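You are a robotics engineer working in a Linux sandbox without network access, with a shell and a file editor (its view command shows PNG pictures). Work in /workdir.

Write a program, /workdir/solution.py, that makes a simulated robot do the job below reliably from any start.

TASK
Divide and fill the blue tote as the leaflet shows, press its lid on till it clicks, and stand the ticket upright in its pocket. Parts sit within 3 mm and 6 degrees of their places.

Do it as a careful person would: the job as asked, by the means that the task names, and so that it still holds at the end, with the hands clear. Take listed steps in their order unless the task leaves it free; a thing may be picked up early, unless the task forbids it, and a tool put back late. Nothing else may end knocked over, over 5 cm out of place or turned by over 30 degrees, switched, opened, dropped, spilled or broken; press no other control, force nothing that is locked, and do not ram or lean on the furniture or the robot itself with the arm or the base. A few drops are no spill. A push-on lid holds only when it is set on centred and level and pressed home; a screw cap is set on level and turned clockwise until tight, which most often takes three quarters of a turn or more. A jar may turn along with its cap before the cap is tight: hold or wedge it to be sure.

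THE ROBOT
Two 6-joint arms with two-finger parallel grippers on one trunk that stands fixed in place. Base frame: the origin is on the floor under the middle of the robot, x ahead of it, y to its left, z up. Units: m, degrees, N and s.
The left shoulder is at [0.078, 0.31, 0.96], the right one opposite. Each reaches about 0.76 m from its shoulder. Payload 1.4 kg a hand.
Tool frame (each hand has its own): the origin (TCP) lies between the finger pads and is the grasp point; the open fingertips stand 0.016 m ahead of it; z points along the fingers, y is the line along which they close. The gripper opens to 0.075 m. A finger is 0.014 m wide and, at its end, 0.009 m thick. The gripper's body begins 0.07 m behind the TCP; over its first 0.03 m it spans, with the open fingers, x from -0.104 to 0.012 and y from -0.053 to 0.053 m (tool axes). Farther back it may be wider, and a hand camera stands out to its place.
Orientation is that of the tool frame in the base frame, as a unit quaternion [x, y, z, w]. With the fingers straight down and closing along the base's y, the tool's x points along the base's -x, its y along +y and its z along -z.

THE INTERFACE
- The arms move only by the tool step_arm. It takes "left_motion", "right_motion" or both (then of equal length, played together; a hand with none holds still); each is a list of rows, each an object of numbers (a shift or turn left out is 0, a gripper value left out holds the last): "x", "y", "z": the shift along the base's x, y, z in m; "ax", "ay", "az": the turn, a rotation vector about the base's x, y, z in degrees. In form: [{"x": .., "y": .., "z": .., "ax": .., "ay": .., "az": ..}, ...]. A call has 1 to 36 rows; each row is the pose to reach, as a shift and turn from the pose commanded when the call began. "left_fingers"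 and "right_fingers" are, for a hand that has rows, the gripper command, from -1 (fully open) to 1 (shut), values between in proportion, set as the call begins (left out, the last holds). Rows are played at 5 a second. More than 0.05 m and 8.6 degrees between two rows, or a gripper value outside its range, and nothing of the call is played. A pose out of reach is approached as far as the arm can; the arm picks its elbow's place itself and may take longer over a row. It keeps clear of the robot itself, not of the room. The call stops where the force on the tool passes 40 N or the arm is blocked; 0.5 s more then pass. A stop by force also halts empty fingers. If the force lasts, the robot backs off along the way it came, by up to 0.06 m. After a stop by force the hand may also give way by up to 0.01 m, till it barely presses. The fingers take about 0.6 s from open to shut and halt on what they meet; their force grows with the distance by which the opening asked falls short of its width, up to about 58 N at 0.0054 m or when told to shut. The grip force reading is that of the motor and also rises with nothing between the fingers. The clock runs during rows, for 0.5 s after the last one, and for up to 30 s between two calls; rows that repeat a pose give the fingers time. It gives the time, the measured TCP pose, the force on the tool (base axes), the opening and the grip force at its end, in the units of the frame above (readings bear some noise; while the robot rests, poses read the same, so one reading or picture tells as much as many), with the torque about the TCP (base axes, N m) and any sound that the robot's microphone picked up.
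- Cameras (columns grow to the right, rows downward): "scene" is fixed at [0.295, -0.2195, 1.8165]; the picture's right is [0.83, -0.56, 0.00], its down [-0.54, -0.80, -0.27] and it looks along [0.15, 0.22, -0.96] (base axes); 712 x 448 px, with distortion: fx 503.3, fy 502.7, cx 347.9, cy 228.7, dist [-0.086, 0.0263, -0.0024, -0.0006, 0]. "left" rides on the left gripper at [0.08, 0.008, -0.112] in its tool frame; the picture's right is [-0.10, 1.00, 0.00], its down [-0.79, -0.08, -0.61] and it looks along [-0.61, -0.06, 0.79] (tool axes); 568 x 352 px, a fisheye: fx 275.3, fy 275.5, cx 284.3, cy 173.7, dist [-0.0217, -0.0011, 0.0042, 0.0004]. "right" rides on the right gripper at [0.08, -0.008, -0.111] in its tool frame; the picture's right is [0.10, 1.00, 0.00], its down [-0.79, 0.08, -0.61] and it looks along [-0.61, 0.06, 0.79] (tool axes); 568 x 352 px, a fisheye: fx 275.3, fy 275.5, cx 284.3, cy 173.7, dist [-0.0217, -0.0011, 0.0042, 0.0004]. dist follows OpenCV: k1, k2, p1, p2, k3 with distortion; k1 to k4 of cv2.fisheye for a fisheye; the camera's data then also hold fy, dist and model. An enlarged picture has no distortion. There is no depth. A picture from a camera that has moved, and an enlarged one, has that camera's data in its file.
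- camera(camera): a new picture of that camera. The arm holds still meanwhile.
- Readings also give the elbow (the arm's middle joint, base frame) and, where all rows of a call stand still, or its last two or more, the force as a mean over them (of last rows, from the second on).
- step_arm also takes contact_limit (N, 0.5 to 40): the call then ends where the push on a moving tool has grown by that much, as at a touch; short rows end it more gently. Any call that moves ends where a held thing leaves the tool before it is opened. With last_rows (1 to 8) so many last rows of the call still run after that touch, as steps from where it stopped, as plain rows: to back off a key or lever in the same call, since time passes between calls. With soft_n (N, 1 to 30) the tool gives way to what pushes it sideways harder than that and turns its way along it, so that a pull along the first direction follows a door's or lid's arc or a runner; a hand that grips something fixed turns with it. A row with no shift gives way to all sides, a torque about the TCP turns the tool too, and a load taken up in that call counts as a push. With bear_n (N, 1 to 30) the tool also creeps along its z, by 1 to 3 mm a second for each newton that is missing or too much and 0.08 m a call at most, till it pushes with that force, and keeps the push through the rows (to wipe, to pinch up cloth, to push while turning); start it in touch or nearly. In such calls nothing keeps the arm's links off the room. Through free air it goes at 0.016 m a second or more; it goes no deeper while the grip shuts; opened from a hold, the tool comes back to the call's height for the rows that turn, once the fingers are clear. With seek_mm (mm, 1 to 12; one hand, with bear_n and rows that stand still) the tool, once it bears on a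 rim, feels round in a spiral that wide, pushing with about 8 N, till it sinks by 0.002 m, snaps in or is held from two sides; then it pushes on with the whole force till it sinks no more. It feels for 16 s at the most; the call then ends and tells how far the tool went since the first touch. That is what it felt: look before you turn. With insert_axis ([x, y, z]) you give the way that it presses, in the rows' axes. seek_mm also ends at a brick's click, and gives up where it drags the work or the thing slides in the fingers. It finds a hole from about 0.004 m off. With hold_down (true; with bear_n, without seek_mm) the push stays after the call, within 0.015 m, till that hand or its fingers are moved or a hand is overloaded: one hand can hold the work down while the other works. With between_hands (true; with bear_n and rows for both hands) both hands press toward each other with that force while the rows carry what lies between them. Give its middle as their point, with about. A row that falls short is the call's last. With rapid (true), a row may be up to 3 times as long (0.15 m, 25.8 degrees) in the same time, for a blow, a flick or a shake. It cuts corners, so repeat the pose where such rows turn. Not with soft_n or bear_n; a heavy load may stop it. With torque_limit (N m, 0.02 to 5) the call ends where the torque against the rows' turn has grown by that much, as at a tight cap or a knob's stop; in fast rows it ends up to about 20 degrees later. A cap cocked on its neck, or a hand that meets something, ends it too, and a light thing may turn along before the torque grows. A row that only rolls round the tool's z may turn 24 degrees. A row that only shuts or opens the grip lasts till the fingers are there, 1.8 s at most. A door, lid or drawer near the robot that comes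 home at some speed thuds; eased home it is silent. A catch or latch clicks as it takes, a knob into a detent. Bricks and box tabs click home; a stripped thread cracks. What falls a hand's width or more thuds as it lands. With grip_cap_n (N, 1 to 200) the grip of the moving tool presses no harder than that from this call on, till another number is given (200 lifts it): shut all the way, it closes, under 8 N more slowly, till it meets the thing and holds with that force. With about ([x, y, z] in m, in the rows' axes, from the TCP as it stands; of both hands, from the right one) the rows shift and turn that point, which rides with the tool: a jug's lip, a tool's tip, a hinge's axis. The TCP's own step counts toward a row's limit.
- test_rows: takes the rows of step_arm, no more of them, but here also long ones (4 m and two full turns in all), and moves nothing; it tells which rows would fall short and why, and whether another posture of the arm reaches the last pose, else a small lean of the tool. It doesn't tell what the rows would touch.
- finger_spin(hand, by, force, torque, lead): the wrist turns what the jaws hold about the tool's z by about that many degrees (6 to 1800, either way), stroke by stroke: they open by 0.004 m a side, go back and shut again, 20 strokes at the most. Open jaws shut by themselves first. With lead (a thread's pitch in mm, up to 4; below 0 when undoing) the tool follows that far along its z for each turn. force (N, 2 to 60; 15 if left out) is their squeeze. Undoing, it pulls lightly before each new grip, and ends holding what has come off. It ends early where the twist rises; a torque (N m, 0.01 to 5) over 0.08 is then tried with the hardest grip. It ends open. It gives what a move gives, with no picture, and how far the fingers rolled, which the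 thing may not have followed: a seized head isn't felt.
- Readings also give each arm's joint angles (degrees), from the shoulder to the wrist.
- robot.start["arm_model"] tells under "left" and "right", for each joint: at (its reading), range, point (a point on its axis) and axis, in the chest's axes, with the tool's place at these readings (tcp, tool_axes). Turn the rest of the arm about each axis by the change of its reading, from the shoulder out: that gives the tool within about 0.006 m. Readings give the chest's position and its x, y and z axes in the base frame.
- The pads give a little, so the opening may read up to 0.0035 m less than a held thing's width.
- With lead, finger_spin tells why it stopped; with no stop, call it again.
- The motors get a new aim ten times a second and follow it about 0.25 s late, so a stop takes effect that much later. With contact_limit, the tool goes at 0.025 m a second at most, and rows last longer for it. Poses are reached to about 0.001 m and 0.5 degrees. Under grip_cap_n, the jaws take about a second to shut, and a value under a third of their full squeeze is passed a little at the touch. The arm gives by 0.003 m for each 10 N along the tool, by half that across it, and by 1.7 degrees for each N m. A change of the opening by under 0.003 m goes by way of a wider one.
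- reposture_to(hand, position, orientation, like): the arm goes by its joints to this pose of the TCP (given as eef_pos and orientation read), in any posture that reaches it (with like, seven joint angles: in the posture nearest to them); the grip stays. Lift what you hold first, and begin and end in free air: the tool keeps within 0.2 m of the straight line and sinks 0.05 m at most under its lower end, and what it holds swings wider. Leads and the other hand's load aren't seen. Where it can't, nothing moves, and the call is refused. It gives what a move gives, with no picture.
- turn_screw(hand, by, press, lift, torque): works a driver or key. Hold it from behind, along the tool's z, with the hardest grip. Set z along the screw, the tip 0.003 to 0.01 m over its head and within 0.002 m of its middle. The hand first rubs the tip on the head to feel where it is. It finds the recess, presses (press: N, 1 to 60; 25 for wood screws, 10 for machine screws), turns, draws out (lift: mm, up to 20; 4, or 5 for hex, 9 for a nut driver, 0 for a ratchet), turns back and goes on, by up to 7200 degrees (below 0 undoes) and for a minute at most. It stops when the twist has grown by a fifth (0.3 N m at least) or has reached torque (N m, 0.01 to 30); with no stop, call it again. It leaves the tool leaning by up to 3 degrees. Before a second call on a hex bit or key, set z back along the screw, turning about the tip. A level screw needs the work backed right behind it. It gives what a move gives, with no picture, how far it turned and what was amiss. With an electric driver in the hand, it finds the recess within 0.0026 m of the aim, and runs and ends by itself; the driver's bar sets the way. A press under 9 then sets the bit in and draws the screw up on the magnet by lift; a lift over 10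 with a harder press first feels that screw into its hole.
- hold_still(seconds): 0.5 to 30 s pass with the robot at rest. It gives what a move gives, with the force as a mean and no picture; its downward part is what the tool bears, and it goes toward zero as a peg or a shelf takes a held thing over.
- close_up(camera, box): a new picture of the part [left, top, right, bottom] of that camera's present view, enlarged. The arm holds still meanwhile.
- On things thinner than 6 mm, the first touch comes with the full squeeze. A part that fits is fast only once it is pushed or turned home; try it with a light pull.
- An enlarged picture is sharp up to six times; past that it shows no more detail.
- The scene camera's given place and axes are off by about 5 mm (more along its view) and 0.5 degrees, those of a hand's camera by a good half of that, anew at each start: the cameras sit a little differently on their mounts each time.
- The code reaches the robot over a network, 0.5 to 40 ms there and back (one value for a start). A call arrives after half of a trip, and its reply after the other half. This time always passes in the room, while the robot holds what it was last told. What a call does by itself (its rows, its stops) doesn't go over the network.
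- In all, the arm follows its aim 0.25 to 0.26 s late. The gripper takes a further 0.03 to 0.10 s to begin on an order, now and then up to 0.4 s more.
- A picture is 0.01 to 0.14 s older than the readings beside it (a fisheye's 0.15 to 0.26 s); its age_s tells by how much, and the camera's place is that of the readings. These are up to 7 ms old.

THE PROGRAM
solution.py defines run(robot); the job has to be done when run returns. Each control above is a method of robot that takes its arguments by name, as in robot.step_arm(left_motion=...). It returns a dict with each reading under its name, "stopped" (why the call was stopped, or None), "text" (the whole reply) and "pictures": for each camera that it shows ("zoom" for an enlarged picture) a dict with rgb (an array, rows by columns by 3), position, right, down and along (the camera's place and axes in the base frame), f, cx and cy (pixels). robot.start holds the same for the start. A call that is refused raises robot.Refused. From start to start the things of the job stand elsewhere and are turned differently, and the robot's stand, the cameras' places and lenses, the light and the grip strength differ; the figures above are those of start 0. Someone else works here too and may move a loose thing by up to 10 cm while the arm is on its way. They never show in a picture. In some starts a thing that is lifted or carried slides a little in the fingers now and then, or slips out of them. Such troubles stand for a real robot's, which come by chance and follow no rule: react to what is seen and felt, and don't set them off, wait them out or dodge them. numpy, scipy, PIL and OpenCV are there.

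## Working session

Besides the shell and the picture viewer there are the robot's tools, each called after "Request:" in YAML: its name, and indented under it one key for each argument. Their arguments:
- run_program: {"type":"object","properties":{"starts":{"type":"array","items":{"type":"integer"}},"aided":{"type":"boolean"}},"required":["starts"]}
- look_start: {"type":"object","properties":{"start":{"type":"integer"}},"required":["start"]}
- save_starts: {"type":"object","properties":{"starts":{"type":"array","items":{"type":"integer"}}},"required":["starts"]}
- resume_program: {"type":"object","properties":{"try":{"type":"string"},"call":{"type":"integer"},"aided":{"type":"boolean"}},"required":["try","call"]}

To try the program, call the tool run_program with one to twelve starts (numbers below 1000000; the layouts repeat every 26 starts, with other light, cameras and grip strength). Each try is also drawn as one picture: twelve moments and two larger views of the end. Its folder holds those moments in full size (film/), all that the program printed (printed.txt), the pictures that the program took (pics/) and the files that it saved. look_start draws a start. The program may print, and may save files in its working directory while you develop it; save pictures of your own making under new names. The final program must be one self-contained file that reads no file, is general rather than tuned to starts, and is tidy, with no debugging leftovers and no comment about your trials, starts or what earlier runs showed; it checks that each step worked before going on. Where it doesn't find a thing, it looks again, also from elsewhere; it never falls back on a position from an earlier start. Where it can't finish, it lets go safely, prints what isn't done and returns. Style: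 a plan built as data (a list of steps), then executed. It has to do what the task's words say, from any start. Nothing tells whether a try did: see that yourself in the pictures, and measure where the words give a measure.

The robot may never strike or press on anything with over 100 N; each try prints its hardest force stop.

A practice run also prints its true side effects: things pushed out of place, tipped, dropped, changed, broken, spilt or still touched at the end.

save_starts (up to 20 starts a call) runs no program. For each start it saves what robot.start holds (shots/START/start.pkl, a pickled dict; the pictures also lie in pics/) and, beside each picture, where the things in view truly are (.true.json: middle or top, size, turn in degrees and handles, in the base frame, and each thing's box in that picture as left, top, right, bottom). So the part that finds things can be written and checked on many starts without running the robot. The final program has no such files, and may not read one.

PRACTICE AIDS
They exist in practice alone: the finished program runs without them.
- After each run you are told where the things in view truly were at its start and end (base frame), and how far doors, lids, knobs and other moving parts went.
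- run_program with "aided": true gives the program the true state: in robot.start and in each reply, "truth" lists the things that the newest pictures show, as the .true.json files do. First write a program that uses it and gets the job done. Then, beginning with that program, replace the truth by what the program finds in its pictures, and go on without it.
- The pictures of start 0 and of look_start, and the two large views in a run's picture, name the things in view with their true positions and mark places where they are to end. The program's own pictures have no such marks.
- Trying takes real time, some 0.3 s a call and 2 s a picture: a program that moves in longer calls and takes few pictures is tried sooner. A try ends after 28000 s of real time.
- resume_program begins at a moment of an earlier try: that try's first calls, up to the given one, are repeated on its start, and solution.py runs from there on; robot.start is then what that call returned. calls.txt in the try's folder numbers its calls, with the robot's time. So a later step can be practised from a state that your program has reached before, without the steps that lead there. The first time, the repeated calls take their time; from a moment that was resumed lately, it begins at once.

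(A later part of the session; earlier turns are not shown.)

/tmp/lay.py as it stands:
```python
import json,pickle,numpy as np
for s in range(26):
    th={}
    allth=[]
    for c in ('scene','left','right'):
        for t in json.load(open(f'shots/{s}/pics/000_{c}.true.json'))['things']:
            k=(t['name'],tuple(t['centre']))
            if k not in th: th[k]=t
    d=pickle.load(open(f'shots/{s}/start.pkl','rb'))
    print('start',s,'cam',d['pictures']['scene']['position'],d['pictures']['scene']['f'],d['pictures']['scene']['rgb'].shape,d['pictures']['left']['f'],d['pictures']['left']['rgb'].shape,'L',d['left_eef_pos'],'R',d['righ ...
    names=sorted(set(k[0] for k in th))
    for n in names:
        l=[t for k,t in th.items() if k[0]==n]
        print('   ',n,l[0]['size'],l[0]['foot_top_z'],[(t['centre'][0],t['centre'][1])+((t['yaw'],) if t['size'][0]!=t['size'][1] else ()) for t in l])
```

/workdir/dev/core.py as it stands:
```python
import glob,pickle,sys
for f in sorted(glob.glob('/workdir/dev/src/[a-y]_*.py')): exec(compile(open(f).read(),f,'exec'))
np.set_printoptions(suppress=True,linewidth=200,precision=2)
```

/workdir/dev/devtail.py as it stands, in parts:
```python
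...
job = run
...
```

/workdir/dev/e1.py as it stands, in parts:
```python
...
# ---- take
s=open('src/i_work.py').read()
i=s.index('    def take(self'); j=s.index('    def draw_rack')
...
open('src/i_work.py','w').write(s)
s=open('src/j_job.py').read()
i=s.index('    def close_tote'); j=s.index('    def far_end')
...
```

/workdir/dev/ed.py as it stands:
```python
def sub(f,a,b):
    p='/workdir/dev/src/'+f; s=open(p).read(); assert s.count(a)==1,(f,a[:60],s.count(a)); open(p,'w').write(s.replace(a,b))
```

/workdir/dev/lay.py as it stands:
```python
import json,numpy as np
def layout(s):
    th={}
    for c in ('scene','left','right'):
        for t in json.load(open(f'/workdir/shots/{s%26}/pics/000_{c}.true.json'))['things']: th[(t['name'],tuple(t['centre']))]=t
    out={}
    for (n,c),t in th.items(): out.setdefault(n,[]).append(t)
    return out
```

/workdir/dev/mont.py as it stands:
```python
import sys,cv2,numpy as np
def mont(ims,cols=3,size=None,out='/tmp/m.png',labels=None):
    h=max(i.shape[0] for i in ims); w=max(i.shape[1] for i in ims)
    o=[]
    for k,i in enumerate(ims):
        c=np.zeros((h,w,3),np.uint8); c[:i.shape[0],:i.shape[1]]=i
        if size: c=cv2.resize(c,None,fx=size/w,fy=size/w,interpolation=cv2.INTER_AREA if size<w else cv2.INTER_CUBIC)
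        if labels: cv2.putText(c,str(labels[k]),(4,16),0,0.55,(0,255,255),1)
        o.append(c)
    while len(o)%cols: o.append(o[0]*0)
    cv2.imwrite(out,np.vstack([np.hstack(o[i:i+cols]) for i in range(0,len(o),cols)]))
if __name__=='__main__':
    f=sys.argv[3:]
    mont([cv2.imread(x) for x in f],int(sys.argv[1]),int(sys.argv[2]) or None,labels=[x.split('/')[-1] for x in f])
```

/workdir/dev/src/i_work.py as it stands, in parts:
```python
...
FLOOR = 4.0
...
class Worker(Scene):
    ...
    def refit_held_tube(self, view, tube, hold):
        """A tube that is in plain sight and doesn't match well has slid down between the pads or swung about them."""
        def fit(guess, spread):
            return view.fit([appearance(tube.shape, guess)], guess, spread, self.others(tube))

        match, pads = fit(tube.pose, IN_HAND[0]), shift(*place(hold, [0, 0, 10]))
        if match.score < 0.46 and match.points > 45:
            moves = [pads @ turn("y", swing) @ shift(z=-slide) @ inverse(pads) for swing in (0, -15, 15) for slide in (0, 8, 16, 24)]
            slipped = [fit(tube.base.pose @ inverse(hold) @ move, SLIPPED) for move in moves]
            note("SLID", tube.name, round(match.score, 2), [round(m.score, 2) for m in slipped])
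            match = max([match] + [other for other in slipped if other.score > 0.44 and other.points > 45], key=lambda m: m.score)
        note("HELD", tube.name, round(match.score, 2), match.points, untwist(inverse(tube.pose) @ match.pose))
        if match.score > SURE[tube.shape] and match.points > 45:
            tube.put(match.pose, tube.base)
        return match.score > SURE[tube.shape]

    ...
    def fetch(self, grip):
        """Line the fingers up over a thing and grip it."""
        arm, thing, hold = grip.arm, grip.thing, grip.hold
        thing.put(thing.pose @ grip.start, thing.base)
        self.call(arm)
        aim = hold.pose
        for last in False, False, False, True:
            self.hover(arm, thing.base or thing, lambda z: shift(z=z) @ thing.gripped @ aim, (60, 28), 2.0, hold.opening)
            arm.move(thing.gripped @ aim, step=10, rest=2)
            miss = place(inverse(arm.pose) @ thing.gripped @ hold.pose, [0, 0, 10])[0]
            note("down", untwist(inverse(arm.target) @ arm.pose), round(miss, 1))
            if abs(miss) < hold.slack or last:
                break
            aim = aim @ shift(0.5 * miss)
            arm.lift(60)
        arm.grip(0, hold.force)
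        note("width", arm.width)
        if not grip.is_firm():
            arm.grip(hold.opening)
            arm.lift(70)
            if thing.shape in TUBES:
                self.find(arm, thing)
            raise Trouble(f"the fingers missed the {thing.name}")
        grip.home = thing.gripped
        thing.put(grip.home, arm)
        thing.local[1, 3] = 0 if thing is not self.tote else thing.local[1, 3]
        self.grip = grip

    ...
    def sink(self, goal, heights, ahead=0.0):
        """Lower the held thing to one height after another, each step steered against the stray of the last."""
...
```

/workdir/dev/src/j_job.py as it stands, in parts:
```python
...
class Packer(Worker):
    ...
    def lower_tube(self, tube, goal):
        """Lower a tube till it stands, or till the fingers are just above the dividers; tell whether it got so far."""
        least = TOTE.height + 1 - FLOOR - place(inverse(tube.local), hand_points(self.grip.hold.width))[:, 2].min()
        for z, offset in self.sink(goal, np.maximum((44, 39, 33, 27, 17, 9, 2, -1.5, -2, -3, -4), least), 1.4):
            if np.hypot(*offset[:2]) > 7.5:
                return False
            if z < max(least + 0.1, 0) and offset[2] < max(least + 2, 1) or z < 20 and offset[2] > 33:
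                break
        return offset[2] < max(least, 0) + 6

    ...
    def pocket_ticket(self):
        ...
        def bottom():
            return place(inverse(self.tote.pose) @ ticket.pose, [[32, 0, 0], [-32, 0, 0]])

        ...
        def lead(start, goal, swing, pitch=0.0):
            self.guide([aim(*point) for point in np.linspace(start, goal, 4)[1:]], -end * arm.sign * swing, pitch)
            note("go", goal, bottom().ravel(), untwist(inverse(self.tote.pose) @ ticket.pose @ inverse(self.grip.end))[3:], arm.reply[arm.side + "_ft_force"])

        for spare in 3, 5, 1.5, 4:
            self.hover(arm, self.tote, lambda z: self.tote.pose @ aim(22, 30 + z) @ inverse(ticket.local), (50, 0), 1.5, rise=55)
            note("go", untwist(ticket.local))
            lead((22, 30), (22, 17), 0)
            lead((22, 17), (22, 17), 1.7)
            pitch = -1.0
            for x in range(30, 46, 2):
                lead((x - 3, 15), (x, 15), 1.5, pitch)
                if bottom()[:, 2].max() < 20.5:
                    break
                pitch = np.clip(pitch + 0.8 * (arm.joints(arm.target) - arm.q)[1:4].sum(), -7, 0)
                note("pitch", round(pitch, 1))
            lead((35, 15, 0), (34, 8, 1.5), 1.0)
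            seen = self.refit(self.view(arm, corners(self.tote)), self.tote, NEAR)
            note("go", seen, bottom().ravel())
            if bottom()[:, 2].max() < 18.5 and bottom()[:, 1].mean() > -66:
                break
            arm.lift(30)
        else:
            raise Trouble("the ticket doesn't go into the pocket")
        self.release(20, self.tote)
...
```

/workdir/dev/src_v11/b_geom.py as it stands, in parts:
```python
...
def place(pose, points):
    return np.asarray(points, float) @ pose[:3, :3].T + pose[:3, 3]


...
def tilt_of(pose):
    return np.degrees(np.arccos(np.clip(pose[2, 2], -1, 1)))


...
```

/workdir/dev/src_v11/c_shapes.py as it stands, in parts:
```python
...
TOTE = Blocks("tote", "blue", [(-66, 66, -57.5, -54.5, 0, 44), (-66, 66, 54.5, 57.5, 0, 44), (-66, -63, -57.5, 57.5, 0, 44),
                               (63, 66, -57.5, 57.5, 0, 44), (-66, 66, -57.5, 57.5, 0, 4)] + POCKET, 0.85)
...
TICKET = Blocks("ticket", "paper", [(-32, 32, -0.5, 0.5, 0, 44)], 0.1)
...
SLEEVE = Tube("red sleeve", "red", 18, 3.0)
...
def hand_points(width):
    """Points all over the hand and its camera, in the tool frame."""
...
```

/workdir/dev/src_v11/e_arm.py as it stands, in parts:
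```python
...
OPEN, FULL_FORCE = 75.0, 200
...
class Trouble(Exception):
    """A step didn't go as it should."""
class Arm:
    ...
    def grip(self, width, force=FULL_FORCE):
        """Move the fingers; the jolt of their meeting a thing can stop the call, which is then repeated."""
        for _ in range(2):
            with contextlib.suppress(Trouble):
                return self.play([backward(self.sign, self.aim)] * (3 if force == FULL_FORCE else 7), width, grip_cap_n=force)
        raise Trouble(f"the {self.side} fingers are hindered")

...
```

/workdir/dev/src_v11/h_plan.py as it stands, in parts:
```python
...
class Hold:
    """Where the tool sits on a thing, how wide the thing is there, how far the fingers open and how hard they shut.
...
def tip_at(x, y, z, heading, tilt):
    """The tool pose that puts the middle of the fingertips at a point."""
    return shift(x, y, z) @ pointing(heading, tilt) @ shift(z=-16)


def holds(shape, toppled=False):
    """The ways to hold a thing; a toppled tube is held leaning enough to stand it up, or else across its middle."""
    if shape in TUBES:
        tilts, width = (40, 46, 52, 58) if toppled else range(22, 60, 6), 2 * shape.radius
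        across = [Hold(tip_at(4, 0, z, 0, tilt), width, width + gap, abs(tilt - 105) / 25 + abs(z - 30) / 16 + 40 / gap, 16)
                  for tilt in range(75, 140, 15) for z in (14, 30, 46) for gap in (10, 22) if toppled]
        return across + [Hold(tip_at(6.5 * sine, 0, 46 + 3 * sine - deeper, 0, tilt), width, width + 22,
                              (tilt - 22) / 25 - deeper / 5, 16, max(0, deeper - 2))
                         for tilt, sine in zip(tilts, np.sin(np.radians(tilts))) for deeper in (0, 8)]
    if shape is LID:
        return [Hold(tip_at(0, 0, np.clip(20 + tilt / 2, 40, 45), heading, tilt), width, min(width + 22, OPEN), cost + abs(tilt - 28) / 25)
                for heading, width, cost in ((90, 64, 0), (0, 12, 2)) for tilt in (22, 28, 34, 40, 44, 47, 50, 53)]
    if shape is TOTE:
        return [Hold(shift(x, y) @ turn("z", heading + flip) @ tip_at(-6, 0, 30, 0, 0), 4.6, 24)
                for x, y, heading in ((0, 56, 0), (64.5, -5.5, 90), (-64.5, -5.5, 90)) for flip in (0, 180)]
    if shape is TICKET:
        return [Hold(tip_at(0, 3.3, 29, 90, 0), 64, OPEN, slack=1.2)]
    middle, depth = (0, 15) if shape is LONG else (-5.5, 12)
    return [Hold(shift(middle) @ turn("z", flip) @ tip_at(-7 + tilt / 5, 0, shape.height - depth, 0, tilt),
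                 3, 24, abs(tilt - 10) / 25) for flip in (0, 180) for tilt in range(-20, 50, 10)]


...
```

```bash
cd /workdir/dev; for s in 215 206 227 228; do echo == $s; awk '/TAKE ticket/{f=1} f' ../runs/045_start$s/notes.txt | grep -v " miss \| hover " | head -42 | cut -c1-130; done
```

```text
== 215
#109 TAKE ticket left 0 4.6
#117 down [ 2.3  0.7  0.8 -0.   0.5 -0.3] -2.4
#123 down [-0.8  0.3  0.6  0.1 -0.  -0.2] 2.0
#129 down [-0.1 -0.5 -0.4  0.1  0.   0.1] 0.3
#130 width 62.8
#138 go [   0.2    0.2   43.8  127.3 -127.3   -0. ]
#139 go (22, 17) [-21.9 -66.6  17.2  41.9 -66.2  22.2] [14.3 -4.4  1. ] [-0.6, 0.4, 2.9]
#140 go (22, 17) [-21.5 -61.3  16.5  42.3 -62.1  21.6] [13.6 -4.6 -0.2] [1.0, 2.1, 2.7]
#141 go (30, 15) [-22.9 -61.5  15.3  40.8 -62.3  21.1] [13.7 -5.3 -0.1] [-2.9, 4.0, 3.6]
#141 pitch -1.6
#142 go (32, 15) [-23.7 -62.   15.1  40.  -62.7  21.2] [13.6 -5.5  0. ] [-2.1, 4.3, 4.7]
#142 pitch -2.4
#143 go (34, 15) [-23.9 -62.   14.7  39.8 -62.8  20.8] [13.7 -5.6 -0.1] [-3.5, 3.6, 4.8]
#143 pitch -3.3
#144 go (36, 15) [-25.7 -62.1  14.6  38.  -62.9  20.9] [13.6 -5.7 -0.1] [-3.4, 5.3, 5.2]
#144 pitch -4.3
#145 go (38, 15) [-27.9 -62.4  14.4  35.8 -63.3  20.8] [13.6 -5.8 -0.1] [-4.3, 4.1, 5.9]
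#145 pitch -5.4
#146 go (40, 15) [-28.6 -62.5  13.9  35.1 -63.4  20.3] [13.6 -5.8 -0.2] [-4.8, 4.7, 5.9]
#147 go (34, 8, 1.5) [-27.6 -62.2  13.7  36.1 -62.8  20.1] [13.4 -5.8  0.1] [2.3, 1.4, 7.2]
#148 go True [-25.9 -63.   14.1  37.7 -63.2  21.4]
#155 go [   0.2    0.2   43.7  127.3 -127.3   -0. ]
#156 go (22, 17) [-21.7 -66.9  18.4  42.2 -66.7  23.1] [14.1 -4.2  0.7] [-0.2, -0.5, 1.3]
#157 go (22, 17) [-20.6 -62.1  16.9  43.2 -62.6  21.9] [13.7 -4.6  0. ] [-0.3, 3.5, 2.3]
#158 go (30, 15) [-22.  -62.7  15.5  41.7 -63.2  21.4] [13.7 -5.3  0.2] [-2.3, 3.8, 3.7]
#158 pitch -1.7
#159 go (32, 15) [-22.8 -62.8  15.2  40.9 -63.3  21.6] [13.7 -5.8  0.2] [-1.9, 4.2, 3.2]
#159 pitch -2.7
#160 go (34, 15) [-23.9 -62.2  15.3  39.8 -62.9  21.6] [13.4 -5.7 -0. ] [-3.5, 5.1, 4.6]
#160 pitch -3.6
#161 go (36, 15) [-25.4 -62.4  15.2  38.3 -63.2  21.3] [13.4 -5.6 -0. ] [-3.3, 5.5, 5.5]
#161 pitch -4.5
#162 go (38, 15) [-27.  -62.8  14.1  36.6 -63.6  20.5] [13.2 -5.8 -0.1] [-4.6, 4.6, 7.0]
#162 pitch -5.5
#163 go (40, 15) [-29.5 -63.2  14.6  34.2 -64.   20.8] [13.2 -5.6 -0.1] [-5.3, 4.7, 5.3]
#163 pitch -6.4
#164 go (42, 15) [-29.4 -62.5  14.   34.3 -63.5  20.7] [13.2 -6.  -0.2] [-5.1, 5.5, 5.1]
#164 pitch -7.0
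#165 go (44, 15) [-30.4 -62.7  13.8  33.2 -63.7  20.6] [13.3 -6.2 -0.2] [-5.3, 5.2, 6.2]
#165 pitch -7.0
#166 go (34, 8, 1.5) [-29.1 -62.   14.7  34.6 -62.6  20.8] [13.1 -5.4  0.1] [3.6, 2.1, 6.7]
#167 go True [-26.1 -63.1  14.9  37.6 -62.9  21.4]
== 206
#90 TAKE ticket left 0 4.5
#95 down [ 3.2  0.5  5.4 -0.1  0.5 -0.2] -3.2
#101 down [ 1.5 -1.   2.3  0.   0.2  0.2] 0.1
#102 width 62.7
#102 DRAW 5 [inf inf inf inf  6.  6.  6.  6.]
#107 DRAW [-0.9  0.6 -0.1 -0.  -0.4  0.5]
#115 go [  -0.1   -0.4   42.5 -126.4  126.4   -1.9]
#116 go (22, 17) [-41.7 -67.   23.2  22.2 -67.1  18.5] [13.9  4.1 -0.6] [0.9, -0.8, 1.8]
#117 go (22, 17) [-40.2 -62.8  23.2  23.7 -62.   18.8] [14.   4.   0.2] [1.9, -4.4, 3.8]
#118 go (30, 15) [-38.6 -62.3  22.2  25.2 -61.3  17.7] [14.1  4.1  0.4] [-3.9, 1.0, 3.1]
#118 pitch -0.9
#119 go (32, 15) [-37.9 -62.   22.6  26.  -60.9  17.8] [14.2  4.4  0.5] [-4.9, 0.6, 2.5]
#119 pitch -1.1
#120 go (34, 15) [-37.  -62.   22.5  26.7 -60.9  17.2] [14.3  4.9  0.4] [-4.3, 1.0, 3.6]
#120 pitch -1.6
#121 go (36, 15) [-36.2 -62.4  22.2  27.6 -61.2  16.9] [14.3  4.9  0.4] [-5.3, 0.5, 4.0]
#121 pitch -2.2
#122 go (38, 15) [-34.7 -62.9  21.7  29.1 -61.6  16.1] [14.2  5.1  0.5] [-6.1, 1.4, 3.9]
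#122 pitch -2.9
#123 go (40, 15) [-34.6 -62.9  22.   29.1 -61.6  16.2] [14.4  5.4  0.5] [-7.0, 0.9, 3.3]
#123 pitch -3.9
#124 go (42, 15) [-33.5 -62.2  22.   30.2 -60.6  16. ] [14.4  5.5  0.7] [-6.8, 2.1, 4.0]
#124 pitch -5.0
#125 go (44, 15) [-32.  -61.9  21.9  31.6 -60.2  15.8] [14.3  5.6  0.9] [-6.1, 1.1, 4.3]
#125 pitch -6.1
#126 go (34, 8, 1.5) [-33.3 -60.9  21.7  30.5 -59.8  16.3] [14.   5.   0.4] [2.0, -4.6, 6.8]
#127 go True [-37.3 -62.3  22.6  26.5 -62.8  16.9]
#132 go [  -0.2   -0.4   42.4 -126.4  126.4   -2. ]
#133 go (22, 17) [-41.4 -66.9  23.5  22.5 -67.1  18.9] [14.2  4.1 -0.6] [1.2, -0.6, 3.5]
#134 go (22, 17) [-40.6 -64.4  23.2  23.3 -63.8  18.6] [14.2  4.1  0. ] [1.2, -5.2, 3.2]
#135 go (30, 15) [-37.8 -61.9  22.4  26.1 -60.8  17.6] [14.   4.4  0.5] [-4.0, 0.9, 2.4]
#135 pitch -1.1
#136 go (32, 15) [-37.4 -62.   22.3  26.4 -61.   17. ] [14.2  4.8  0.3] [-5.0, 1.7, 3.4]
#136 pitch -1.5
#137 go (34, 15) [-36.2 -62.7  22.2  27.5 -61.5  16.8] [14.3  5.   0.4] [-5.3, 1.3, 2.7]
#137 pitch -2.2
#138 go (36, 15) [-35.1 -62.4  22.2  28.7 -61.4  16.6] [14.3  5.1  0.3] [-3.9, 1.4, 4.3]
#138 pitch -2.9
#139 go (38, 15) [-33.9 -62.7  21.7  29.8 -61.5  16. ] [14.3  5.2  0.4] [-5.8, 0.8, 4.5]
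#139 pitch -3.7
#140 go (40, 15) [-34.1 -62.6  21.8  29.6 -61.4  15.5] [14.5  5.7  0.4] [-6.8, 1.2, 4.5]
#140 pitch -5.0
== 227
#77 TAKE ticket left 0 4.6
#82 down [-0.5  0.6 -1.  -0.1 -0.2 -0.1] 0.6
#83 width 62.6
#92 go [   1.7   -0.3   45.9  127.  -127.    -0.7]
#93 go (22, 17) [-21.5 -67.3  16.5  42.3 -67.   21.3] [11.2 -4.3  0.7] [-0.5, -0.5, 2.1]
#94 go (22, 17) [-23.2 -64.4  17.2  40.6 -64.9  22. ] [10.3 -4.4 -0. ] [-0.1, 2.8, 3.1]
#95 go (30, 15) [-27.3 -61.4  15.4  36.5 -62.3  20.6] [10.4 -4.8 -0.4] [-4.0, 3.9, 2.0]
#95 pitch -1.0
#96 go (32, 15) [-28.1 -61.7  14.9  35.7 -62.6  20.6] [10.5 -5.2 -0.4] [-4.6, 4.9, 2.2]
#96 pitch -1.4
#97 go (34, 15) [-28.7 -61.   14.3  35.  -62.   20.2] [10.5 -5.4 -0.4] [-2.6, 3.9, 2.2]
#98 go (34, 8, 1.5) [-29.6 -61.4  14.3  34.1 -61.7  20.3] [10.3 -5.4  0.2] [2.3, 0.1, 5.0]
#99 go True [-27.4 -62.2  14.6  36.3 -62.3  21.1]
#106 go [   1.7   -0.3   45.9  127.  -127.    -0.6]
#107 go (22, 17) [-23.5 -66.   18.1  40.3 -65.8  22.8] [13.4 -4.1  0.7] [-1.0, -0.5, 0.5]
#108 go (22, 17) [-25.  -60.7  16.4  38.9 -61.3  21.1] [12.8 -4.2 -0.1] [3.3, 0.7, 3.7]
#109 go (30, 15) [-26.6 -61.1  15.6  37.2 -61.7  21.1] [12.8 -5.  -0. ] [-5.0, 5.0, 2.5]
#109 pitch -1.3
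#110 go (32, 15) [-27.5 -61.3  14.7  36.2 -62.   20.5] [12.7 -5.2 -0. ] [-3.9, 4.8, 3.1]
#111 go (34, 8, 1.5) [-28.2 -61.1  13.6  35.5 -61.3  20.1] [12.5 -5.8  0.4] [3.1, 1.8, 4.4]
#112 go True [-26.1 -62.2  15.   37.6 -62.2  21.6]
#119 go [   1.7   -0.3   45.9  127.  -127.    -0.6]
#120 go (22, 17) [-22.7 -66.9  17.1  41.1 -66.3  21.9] [ 9.8 -4.3  0.9] [1.0, -0.8, 2.2]
#121 go (22, 17) [-23.5 -61.   16.1  40.3 -61.3  21.1] [ 9.4 -4.5  0.1] [-1.5, 2.6, 3.2]
#122 go (30, 15) [-26.5 -61.6  15.6  37.2 -62.1  21.4] [ 9.  -5.2 -0. ] [-4.7, 5.0, 2.4]
#122 pitch -1.3
#123 go (32, 15) [-27.4 -61.8  14.7  36.3 -62.3  20.8] [ 9.  -5.5 -0. ] [-1.5, 3.7, 4.5]
#123 pitch -1.9
#124 go (34, 15) [-27.7 -61.9  14.7  36.  -62.4  20.8] [ 9.  -5.5 -0. ] [-5.0, 5.4, 2.8]
#124 pitch -2.4
#125 go (36, 15) [-31.8 -61.9  15.   31.9 -62.5  20.8] [ 9.  -5.2 -0.1] [-4.4, 5.1, 3.3]
#125 pitch -2.8
#126 go (38, 15) [-33.4 -61.9  14.6  30.3 -62.6  20.2] [ 8.9 -5.1 -0.2] [-3.2, 4.5, 4.3]
#127 go (34, 8, 1.5) [-33.8 -62.   11.2  30.  -62.3  16.4] [ 8.5 -4.6  0.1] [4.2, -1.6, 3.4]
#128 go True [-32.2 -61.9  11.3  31.6 -62.   16.7]
#133 PLACED ticket True [-0.2 -0.2  1.5  0.   0.4 -0.2] 0.0
== 228
#73 TAKE ticket left 0 4.5
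#80 down [-0.3  0.1 -0.5  0.  -0.3 -0.1] 0.4
#81 width 62.8
#87 go [   1.9    0.8   45.1  126.9 -126.9   -0.8]
#88 go (22, 17) [-22.3 -66.6  17.4  41.5 -65.9  22.3] [11.3 -4.3  1.1] [0.3, 1.1, 0.8]
#89 go (22, 17) [-23.3 -61.8  15.8  40.6 -61.9  20.7] [10.9 -4.4  0.3] [0.9, 2.7, 2.7]
#90 go (30, 15) [-25.8 -62.3  14.9  38.  -62.9  20.4] [10.4 -5.  -0.1] [-3.1, 3.3, 3.0]
#91 go (34, 8, 1.5) [-26.8 -62.8  13.8  36.9 -63.   20.2] [ 9.9 -5.8  0.3] [0.6, 2.0, 4.6]
#92 go True [-25.1 -62.6  14.7  38.6 -62.8  21.4]
#97 go [   2.     0.8   45.   126.9 -126.9   -0.8]
#98 go (22, 17) [-23.9 -66.8  17.7  39.9 -66.6  22.4] [12.9 -4.2  0.6] [-0.1, 0.1, 2.0]
#99 go (22, 17) [-26.  -61.5  16.5  37.8 -62.2  21.3] [12.4 -4.4 -0.1] [3.5, 1.3, 2.3]
#100 go (30, 15) [-27.8 -61.8  16.   36.  -62.6  21.4] [12.4 -4.9 -0.2] [-4.0, 3.0, 2.4]
#100 pitch -1.1
#101 go (32, 15) [-28.6 -61.6  15.3  35.1 -62.5  21.2] [12.4 -5.3 -0.3] [-4.0, 2.7, 1.8]
#101 pitch -1.6
#102 go (34, 15) [-29.4 -62.   14.9  34.3 -62.8  20.7] [12.4 -5.3 -0.2] [-2.3, 3.0, 3.9]
#102 pitch -2.0
#103 go (36, 15) [-30.5 -61.8  14.9  33.1 -62.7  21.1] [12.5 -5.6 -0.1] [-4.3, 2.7, 2.8]
#103 pitch -2.8
#104 go (38, 15) [-30.6 -62.3  14.2  33.1 -63.2  20.6] [12.2 -5.8 -0.2] [-3.7, 3.1, 4.2]
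#104 pitch -3.5
#105 go (40, 15) [-31.1 -61.8  14.   32.6 -62.8  20.5] [12.3 -5.9 -0.3] [-4.9, 3.4, 4.7]
#106 go (34, 8, 1.5) [-31.  -62.3  14.3  32.7 -62.8  20.5] [12.  -5.6  0.1] [4.2, 0.7, 6.8]
#107 go True [-28.7 -62.4  14.4  35.  -62.5  21. ]
#113 FOUND tote [394.7 109.  744.7] [46.8 -4.6 -1.2] 1 [(0.82, 364)]
#113 trouble the tote wasn't where it had been
#119 go [   1.8    0.8   45.1  127.  -127.    -0.6]
#120 go (22, 17) [-22.9 -66.5  18.8  40.9 -65.7  23.3] [11.3 -3.9  1.1] [-1.2, -0.2, 1.2]
#121 go (22, 17) [-22.9 -61.5  15.6  40.9 -61.6  20.8] [10.9 -4.7  0.3] [-1.3, 2.0, 2.0]
#122 go (30, 15) [-27.9 -62.5  14.6  35.9 -63.2  20.3] [10.7 -5.2 -0.1] [-3.4, 2.4, 1.9]
#123 go (34, 8, 1.5) [-28.6 -62.4  13.5  35.1 -62.9  19.9] [10.1 -5.8  0.1] [5.8, 0.7, 6.3]
#124 go True [-25.7 -62.7  13.8  37.9 -63.1  20.7]
#131 go [   1.8    0.8   45.1  127.  -127.    -0.6]
#132 go (22, 17) [-23.4 -67.9  18.2  40.5 -67.8  22.8] [12.9 -4.1  0.5] [0.3, -0.3, 0.8]
#133 go (22, 17) [-25.6 -61.6  16.4  38.2 -62.6  21. ] [12.7 -4.3 -0.4] [-0.2, 1.8, 2.3]
#134 go (30, 15) [-28.  -62.1  15.3  35.7 -63.   20.8] [12.8 -5.  -0.3] [-6.1, 3.4, 2.3]
#134 pitch -1.3
#135 go (32, 15) [-28.3 -62.6  14.9  35.4 -63.7  20.6] [12.8 -5.2 -0.4] [-5.4, 2.9, 0.8]
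#135 pitch -1.6
#136 go (34, 15) [-28.8 -61.6  14.2  34.9 -63.   20.6] [13.  -5.9 -0.5] [-4.6, 3.2, 2.1]
#136 pitch -2.6
```

View /workdir/runs/045_start206/film.png

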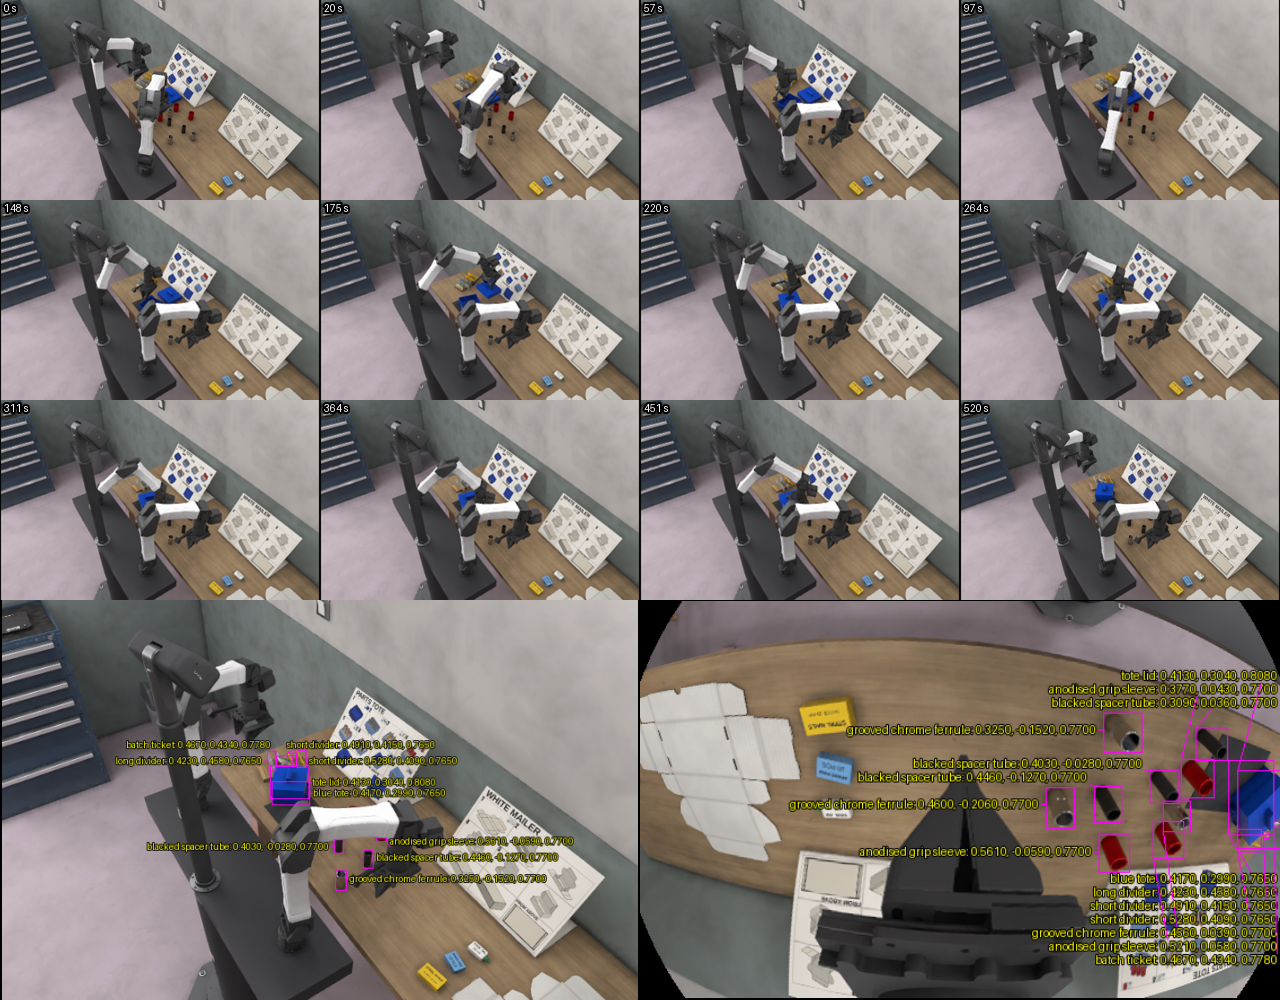

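```bash
cd /workdir/dev; cat > e2.py <<'EOF'
from ed import sub
sub('j_job.py','''                if bottom()[:, 2].max() < 20.5:
                    break
                pitch''','''                if max(end * bottom()[:, 0]) > 33.5:
                    break
                pitch''')
sub('j_job.py','lead((35, 15, 0), (34, 8, 1.5), 1.0)','lead((x, 15, 0), (35, 8, 1.5), 1.0, pitch / 2)')
sub('h_plan.py','Hold(tip_at(0, 3.3, 29, 90, 0), 64, OPEN, slack=1.2)','Hold(tip_at(0, 3.7, 29, 90, 0), 64, OPEN, slack=0.9)')
sub('i_work.py','for last in False, False, False, True:','for tries_left in range(5, -1, -1):')
sub('i_work.py','if abs(miss) < hold.slack or last:','if abs(miss) < hold.slack + 0.3 * (tries_left < 3) or not tries_left:')
sub('i_work.py','''            match = max([match] + [other for other in slipped if other.score > 0.44 and other.points > 45], key=lambda m: m.score)''',
'''            enough = np.clip(match.score + 0.12, 0.38, 0.44)
            match = max([match] + [other for other in slipped if other.score > enough and other.points > 45], key=lambda m: m.score)''')
EOF
python3 e2.py; grep -n "HELD red\|SLID red\|lower\|TAKE\|RELAY\|FOUND\|trouble\|PLACED" ../runs/044_start224/notes.txt | awk '/RELAY/{f=1} f' | head -40 | cut -c1-170; grep -h "HELD" ../runs/04[234]*/notes.txt | awk '{print}' | python3 -c "
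import sys,re,numpy as np
A=[np.array(re.findall(r'\[([^\]]*)\]',l)[0].split(),float) for l in sys.stdin]
A=np.array(A);print(len(A),np.percentile(abs(A[:,4]),[50,90,99,100]))"
```

```text
167:#204 RELAY red sleeve [600.4 -87.6 758. ] [ 530.5 -172.7  758. ] right 75
177:#217 HELD red sleeve 0.94 65 [ 0.3  0.6 -0.5  0.2 -0.8  0. ]
179:#221 TAKE red sleeve right 52 5.9
187:#231 HELD red sleeve 0.93 60 [ 1.2  0.5 -0.5  0.  -0.3  0. ]
190:#233 HELD red sleeve 0.89 43 [ 0.7  0.1 -0.3  0.   1.1  0. ]
193:#235 HELD red sleeve 0.92 44 [ 1.   0.2 -0.2  0.   0.7  0. ]
195:#236 lower 44.0 [-0.1 -0.1 43.6 -0.  -0.3 -0.1] [-1.6, -1.6, -0.2]
196:#237 lower 39.144575366308025 [-0.  -0.5 39.7 -0.1 -0.1 -0.1] [1.3, 0.1, 0.2]
197:#238 lower 32.876754998147725 [ 1.  -1.  37.2 -0.3 -0.2 -0.1] [1.0, -0.4, 2.5]
198:#239 lower 25.179533160183656 [ 1.7 -1.  36.2 -0.2 -0.4 -0.3] [0.6, -0.4, 5.5]
199:#240 lower 11.509194315476226 [ 8.2 -1.8 32.5 -0.5 -2.3 -0.1] [-0.2, -2.5, 8.1]
201:#243 HELD red sleeve 0.66 59 [-3.3  0.2  2.   0.   1.2 -0. ]
204:#245 HELD red sleeve 0.73 42 [-0.2 -0.1 -3.3  0.  -0.6  0. ]
207:#247 HELD red sleeve 0.71 44 [ 0.  -0.  -3.4  0.  -0.5  0. ]
210:#249 HELD red sleeve 0.78 43 [ 0.  -0.1 -3.4  0.  -0.5 -0. ]
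213:#251 HELD red sleeve 0.77 44 [-0.1 -0.  -3.4  0.  -0.4  0. ]
216:#253 HELD red sleeve 0.79 43 [-0.1 -0.  -3.5  0.  -0.4  0. ]
218:#254 lower 44.0 [ 0.5 -1.3 44.4 -0.2  0.2 -0. ] [0.7, -0.5, 1.1]
219:#255 lower 38.85858690920727 [ 0.7 -1.4 40.9 -0.3  0.1 -0. ] [1.1, 0.1, 2.7]
220:#256 lower 32.112109487084034 [ 3.4 -1.7 40.5 -0.5 -0.5  0. ] [0.1, -0.6, 4.2]
221:#257 lower 23.11763890129282 [ 5.9 -1.3 38.3 -0.8 -1.3  0.1] [0.4, -0.8, 6.0]
222:#258 lower 8.617212318743576 [12.6 -2.9 31.7 -1.1 -3.6  0.3] [-0.5, -0.5, 6.6]
224:#261 SLID red sleeve 0.39 [0.44, 0.37, 0.21, 0.17, 0.29, 0.21, 0.18, 0.18, 0.6, 0.66, 0.29, 0.3]
225:#261 HELD red sleeve 0.66 62 [-13.3   0.1  -1.4  -0.   18.5  -0. ]
228:#263 HELD red sleeve 0.63 39 [ 0.1  0.2 -0.4  0.   0.1  0. ]
231:#265 HELD red sleeve 0.76 42 [ 0.8  0.3 -0.1  0.   0.6  0. ]
233:#266 lower 54.02407270313963 [ 1.2  3.5 50.9  0.7  0.   0.2] [-4.1, -1.7, 0.3]
234:#269 PLACED red sleeve False [43.  34.5  4. ] [0. 0. 0. 0. 0. 0.]
242:#291 FOUND red sleeve [312.5  61.2 777.6] [13.6 -8.1 27.4] 53 [(0.47, 156), (0.49, 161), (0.51, 99), (0.55, 138), (0.7, 158), (0.57, 92)]
243:#291 trouble the red sleeve isn't seen standing in its cell
244:#291 TAKE red sleeve right 52 6.6
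252:#301 HELD red sleeve 0.69 114 [ 3.8  0.3 -1.2 -0.1 -1.2 -0. ]
255:#303 HELD red sleeve 0.66 98 [ 0.1 -0.1 -0.1  0.  -0.2  0. ]
258:#305 HELD red sleeve 0.62 96 [ 0.   0.1  0.6  0.  -2.4 -0. ]
261:#307 HELD red sleeve 0.7 95 [-0.1  0.  -0.1  0.   0.4  0. ]
264:#309 HELD red sleeve 0.76 97 [-0.1  0.  -0.5  0.   1.6 -0. ]
267:#311 HELD red sleeve 0.65 95 [ 0.1 -0.   0.7  0.  -2.2  0. ]
270:#313 HELD red sleeve 0.69 95 [-0.   0.1 -0.1  0.   0.1 -0. ]
273:#315 HELD red sleeve 0.77 97 [-0.2  0.  -0.6 -0.   2.1 -0. ]
275:#315 trouble the hand doesn't come to rest over the tote
706 [ 0.2   1.2  39.79 47.2 ]
```

```bash
cd /workdir/dev; cat dv.py | head -20; python3 - <<'EOF'
from dv import *
for top in (False,True):
  for h in holds(SLEEVE,top):
    if 180-tilt_of(h.pose)<70: print(top, round(180-tilt_of(h.pose)), h.fall, round(TOTE.height+1-FLOOR-place(h.pose,hand_points(h.width))[:,2].min(),1), end=' | ')
EOF
```

```text
from core import *
from mont import mont
from lay import layout
MOUNT={'left':twist([79.9,7.7,-111.5,-28.43,-31.34,91.76]),'right':twist([80.2,-7.9,-111.5,-30.58,-27.72,81.10])}
def q6(r,h): q=r[h+'_joint angles']; return np.array([q[0],q[1],q[3],q[4],q[5],q[6]])
class FakeArm:
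    def __init__(s,r,h): s.sign=1 if h=='left' else -1; s.q=q6(r,h); s.width=r[h+'_width']*1e3; s.mount=MOUNT[h]; s.offset=np.zeros(6)
    def eye_at(s,q): return forward(s.sign,q+s.offset)@s.mount
    @property
    def pose(s): return forward(s.sign,s.q+s.offset)
def oldviews(run):
    log=pickle.load(open(f'/workdir/runs/{run}/log.pkl','rb')); V={}
    for i,(n,k,r) in enumerate(log):
        if 'left_eef_pos' in r: last=r
        if n=='close_up' and k['camera']!='scene':
            a=FakeArm(last,k['camera']); V[i]=View(r['pictures']['zoom'],a,[a]); V[i].raw=r['pictures']['zoom']['rgb']; V[i].truth=r.get('truth')
    names=sorted(int(f.split('/')[-1][:3]) for f in glob.glob(f'/workdir/runs/{run}/pics/*zoom.png'))
    return dict(zip(names,V.values()))
def overlay(v,items,k=1,mask=True,others=()):
    im=np.ascontiguousarray(getattr(v,'raw',v.rgb).astype(np.uint8)[...,::-1])
False 22 0 -3.9 | False 22 6 4.1 | False 28 0 -3.6 | False 28 6 4.4 | False 34 0 -3.3 | False 34 6 4.7 | False 40 0 -3.1 | False 40 6 4.9 | False 46 0 -2.8 | False 46 6 5.2 | False 52 0 -2.6 | False 52 6 5.4 | False 58 0 10.7 | False 58 6 18.7 | True 40 0 -3.1 | True 40 6 4.9 | True 46 0 -2.8 | True 46 6 5.2 | True 52 0 -2.6 | True 52 6 5.4 | True 58 0 10.7 | True 58 6 18.7 | 
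```

```bash
cd /workdir/dev; cat > e2.py <<'EOF'
from ed import sub
sub('j_job.py','''[:, 2].min()
        for z, offset in self.sink(goal, np.maximum''','''[:, 2].min()
        if least > 24:
            self.grip.passing = True
            raise Trouble(f"the {tube.name} has swung in the fingers")
        for z, offset in self.sink(goal, np.maximum''')
EOF
python3 e2.py; cat > xb.py <<'EOF'
LOUD=('FOUND','RELAY','DROP','FEW')
_holds = holds
def holds(shape, toppled=False):
    if shape is TICKET: return [Hold(tip_at(0, 0.5, 29, 90, 0), 64, OPEN, slack=0.9)]
    return _holds(shape, toppled)
def main(robot): job(robot)
EOF
sh build.sh xb.py
```

```text
1777 solution.py
```

Request:
run_program:
  starts: [215,206,229]
  aided: true

```text
start 215: the program ran to its end; ended at 984 s after 465 calls; force stops 0; side effects: none; picture: runs/046_start215/film.png
truly, at the start (base frame, m): blue tote middle [0.307, 0.045, 0.765], turned -60.0 degrees; long divider middle [0.345, 0.284, 0.765], turned -86.0 degrees; short divider middle [0.421, 0.289, 0.765], turned -86.0 degrees; long divider middle [0.383, 0.286, 0.765], turned -86.0 degrees; short divider middle [0.459, 0.292, 0.765], turned -86.0 degrees; blacked spacer tube middle [0.391, -0.267, 0.77], turned 19.0 degrees; blacked spacer tube middle [0.507, -0.068, 0.77], turned 140.0 degrees; blacked spacer tube middle [0.563, -0.317, 0.77], turned -46.0 degrees; grooved chrome ferrule middle [0.271, -0.134, 0.77], turned -123.0 degrees; grooved chrome ferrule middle [0.227, -0.282, 0.77], turned 7.0 degrees; grooved chrome ferrule middle [0.383, -0.206, 0.77], turned 88.0 degrees; anodised grip sleeve middle [0.257, -0.216, 0.77], turned -142.0 degrees; anodised grip sleeve middle [0.501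, -0.191, 0.77], turned 13.0 degrees; anodised grip sleeve middle [0.544, -0.253, 0.77], turned 89.0 degrees; batch ticket middle [0.307, 0.281, 0.768], turned -86.0 degrees; tote lid middle [0.507, 0.108, 0.767], turned -98.0 degrees
truly, at the end (base frame, m): blue tote middle [0.314, 0.048, 0.765], turned 151.0 degrees; long divider middle [0.322, 0.064, 0.766], turned -29.0 degrees; short divider middle [0.33, 0.033, 0.766], turned -119.0 degrees; long divider middle [0.304, 0.032, 0.766], turned -29.0 degrees; short divider middle [0.292, 0.053, 0.766], turned -119.0 degrees; blacked spacer tube middle [0.292, 0.098, 0.777], turned 98.0 degrees; blacked spacer tube middle [0.367, 0.059, 0.777], turned 141.0 degrees; blacked spacer tube middle [0.33, 0.079, 0.777], turned 16.0 degrees; grooved chrome ferrule middle [0.352, 0.029, 0.777], turned -152.0 degrees; grooved chrome ferrule middle [0.276, 0.069, 0.777], turned 8.0 degrees; grooved chrome ferrule middle [0.314, 0.049, 0.777], turned 137.0 degrees; anodised grip sleeve middle [0.255, 0.034, 0.777], turned -58.0 degrees; anodised grip sleeve middle [0.295, 0.013, 0.777], turned 60.0 degrees; anodised grip sleeve middle [0.332, -0.007, 0.777], turned -150.0 degrees; batch ticket middle [0.342, 0.098, 0.769], turned -29.0 degrees; tote lid middle [0.311, 0.043, 0.808], turned 152.0 degrees
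#35 FEW ['tote', 'lid', 'rack', 'short divider', 'short divider', 'long divider', 'long divider', 'ticket', 'red sleeve', 'red sleeve', 'red sleeve', 'black tube', 'black tube', 'black tube', 'chrome ferrule', 'chrome ferrule']
  #215 stopped in row 7 (right hand): the held thing left the tool; the commanded pose is now the measured one ['heard: thud']
Trouble while trying to stand a red sleeve in its cell: the right arm stopped: stopped in row 7 (right hand): the held thing left the tool; the commanded pose is now the measured one
#216 DROP red sleeve [ 274.1 -131.1  864.9] [-59.7 166.4 121.6]
#218 FOUND red sleeve [ 261.8 -204.9  758. ] [-12.3 -73.8  18. ] 90 [(0.65, 167)]
The tote is filled and shut, and the ticket stands in its pocket.
calls 465 time 983.6

start 206: the program ran to its end; ended at 970 s after 484 calls; force stops 0; side effects: none; picture: runs/046_start206/film.png
truly, at the start (base frame, m): blue tote middle [0.391, 0.194, 0.765], turned 19.0 degrees; long divider middle [0.459, 0.407, 0.765], turned -74.0 degrees; short divider middle [0.532, 0.427, 0.765], turned -74.0 degrees; long divider middle [0.495, 0.417, 0.765], turned -74.0 degrees; short divider middle [0.568, 0.438, 0.765], turned -74.0 degrees; blacked spacer tube middle [0.446, -0.127, 0.77], turned 136.0 degrees; blacked spacer tube middle [0.403, -0.028, 0.77], turned 156.0 degrees; blacked spacer tube middle [0.309, 0.036, 0.77], turned 146.0 degrees; grooved chrome ferrule middle [0.456, 0.039, 0.77], turned -96.0 degrees; grooved chrome ferrule middle [0.325, -0.152, 0.77], turned 12.0 degrees; grooved chrome ferrule middle [0.46, -0.206, 0.77], turned 78.0 degrees; anodised grip sleeve middle [0.561, -0.059, 0.77], turned -9.0 degrees; anodised grip sleeve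 middle [0.521, 0.058, 0.77], turned -41.0 degrees; anodised grip sleeve middle [0.377, 0.043, 0.77], turned -150.0 degrees; batch ticket middle [0.422, 0.396, 0.768], turned -74.0 degrees; tote lid middle [0.56, 0.196, 0.767], turned -87.0 degrees
truly, at the end (base frame, m): blue tote middle [0.392, 0.194, 0.765], turned -15.0 degrees; long divider middle [0.397, 0.211, 0.766], turned -15.0 degrees; short divider middle [0.372, 0.205, 0.766], turned 75.0 degrees; long divider middle [0.387, 0.176, 0.766], turned 165.0 degrees; short divider middle [0.414, 0.193, 0.766], turned 75.0 degrees; blacked spacer tube middle [0.382, 0.159, 0.777], turned 169.0 degrees; blacked spacer tube middle [0.341, 0.17, 0.777], turned 171.0 degrees; blacked spacer tube middle [0.424, 0.15, 0.777], turned 116.0 degrees; grooved chrome ferrule middle [0.387, 0.196, 0.777], turned -143.0 degrees; grooved chrome ferrule middle [0.349, 0.205, 0.777], turned -32.0 degrees; grooved chrome ferrule middle [0.432, 0.184, 0.777], turned 138.0 degrees; anodised grip sleeve middle [0.445, 0.221, 0.777], turned 3.0 degrees; anodised grip sleeve middle [0.362, 0.243, 0.777], turned -30.0 degrees; anodised grip sleeve middle [0.401, 0.232, 0.777], turned -60.0 degrees; batch ticket middle [0.378, 0.137, 0.769], turned 165.0 degrees; tote lid middle [0.394, 0.199, 0.808], turned 165.0 degrees
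Trouble while trying to stand a red sleeve in its cell: the left arm stopped: stopped in row 9 (left hand): the held thing left the tool; the commanded pose is now the measured one
#182 DROP red sleeve [532.4  57.9 822.6] [ 156.2 -107.9   78.8]
#184 FOUND red sleeve [529.3  57.7 740. ] [-3.1 -0.3  0. ] 0 [(0.89, 166)]
The tote is filled and shut, and the ticket stands in its pocket.
calls 484 time 970.2

start 229: the program ran to its end; ended at 979 s after 480 calls; force stops 0; side effects: none; picture: runs/046_start229/film.png
truly, at the start (base frame, m): blue tote middle [0.439, 0.134, 0.765], turned -72.0 degrees; long divider middle [0.424, 0.36, 0.765], turned -61.0 degrees; short divider middle [0.491, 0.396, 0.765], turned -61.0 degrees; long divider middle [0.457, 0.378, 0.765], turned -61.0 degrees; short divider middle [0.524, 0.415, 0.765], turned -61.0 degrees; blacked spacer tube middle [0.485, -0.167, 0.77], turned -21.0 degrees; blacked spacer tube middle [0.52, -0.001, 0.77], turned -48.0 degrees; blacked spacer tube middle [0.556, -0.295, 0.77], turned 37.0 degrees; grooved chrome ferrule middle [0.568, -0.181, 0.77], turned -152.0 degrees; grooved chrome ferrule middle [0.379, -0.1, 0.77], turned 91.0 degrees; grooved chrome ferrule middle [0.519, 0.263, 0.77], turned 51.0 degrees; anodised grip sleeve middle [0.538, -0.075, 0.77], turned -146.0 degrees; anodised grip sleeve middle [0.423, -0.015, 0.77], turned -16.0 degrees; anodised grip sleeve middle [0.398, -0.204, 0.77], turned -137.0 degrees; batch ticket middle [0.39, 0.342, 0.768], turned -61.0 degrees; tote lid middle [0.597, 0.125, 0.767], turned -89.0 degrees
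truly, at the end (base frame, m): blue tote middle [0.418, 0.143, 0.765], turned -38.0 degrees; long divider middle [0.429, 0.157, 0.766], turned -38.0 degrees; short divider middle [0.404, 0.16, 0.766], turned 52.0 degrees; long divider middle [0.406, 0.128, 0.766], turned -38.0 degrees; short divider middle [0.438, 0.134, 0.766], turned 52.0 degrees; blacked spacer tube middle [0.395, 0.116, 0.777], turned 15.0 degrees; blacked spacer tube middle [0.429, 0.09, 0.777], turned -41.0 degrees; blacked spacer tube middle [0.361, 0.142, 0.777], turned 91.0 degrees; grooved chrome ferrule middle [0.384, 0.171, 0.777], turned -115.0 degrees; grooved chrome ferrule middle [0.451, 0.117, 0.777], turned 113.0 degrees; anodised grip sleeve middle [0.477, 0.148, 0.777], turned -124.0 degrees; anodised grip sleeve middle [0.443, 0.173, 0.777], turned 51.0 degrees; anodised grip sleeve middle [0.41, 0.201, 0.777], turned -100.0 degrees; batch ticket middle [0.383, 0.097, 0.769], turned 142.0 degrees; tote lid middle [0.421, 0.147, 0.808], turned -38.0 degrees; divider stand middle [0.455, 0.377, 0.749], turned -62.0 degrees
Trouble while trying to stand a chrome ferrule in its cell: the chrome ferrule stands 2.5 mm off its place
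The tote is filled and shut, and the ticket stands in its pocket.
calls 480 time 978.6
```

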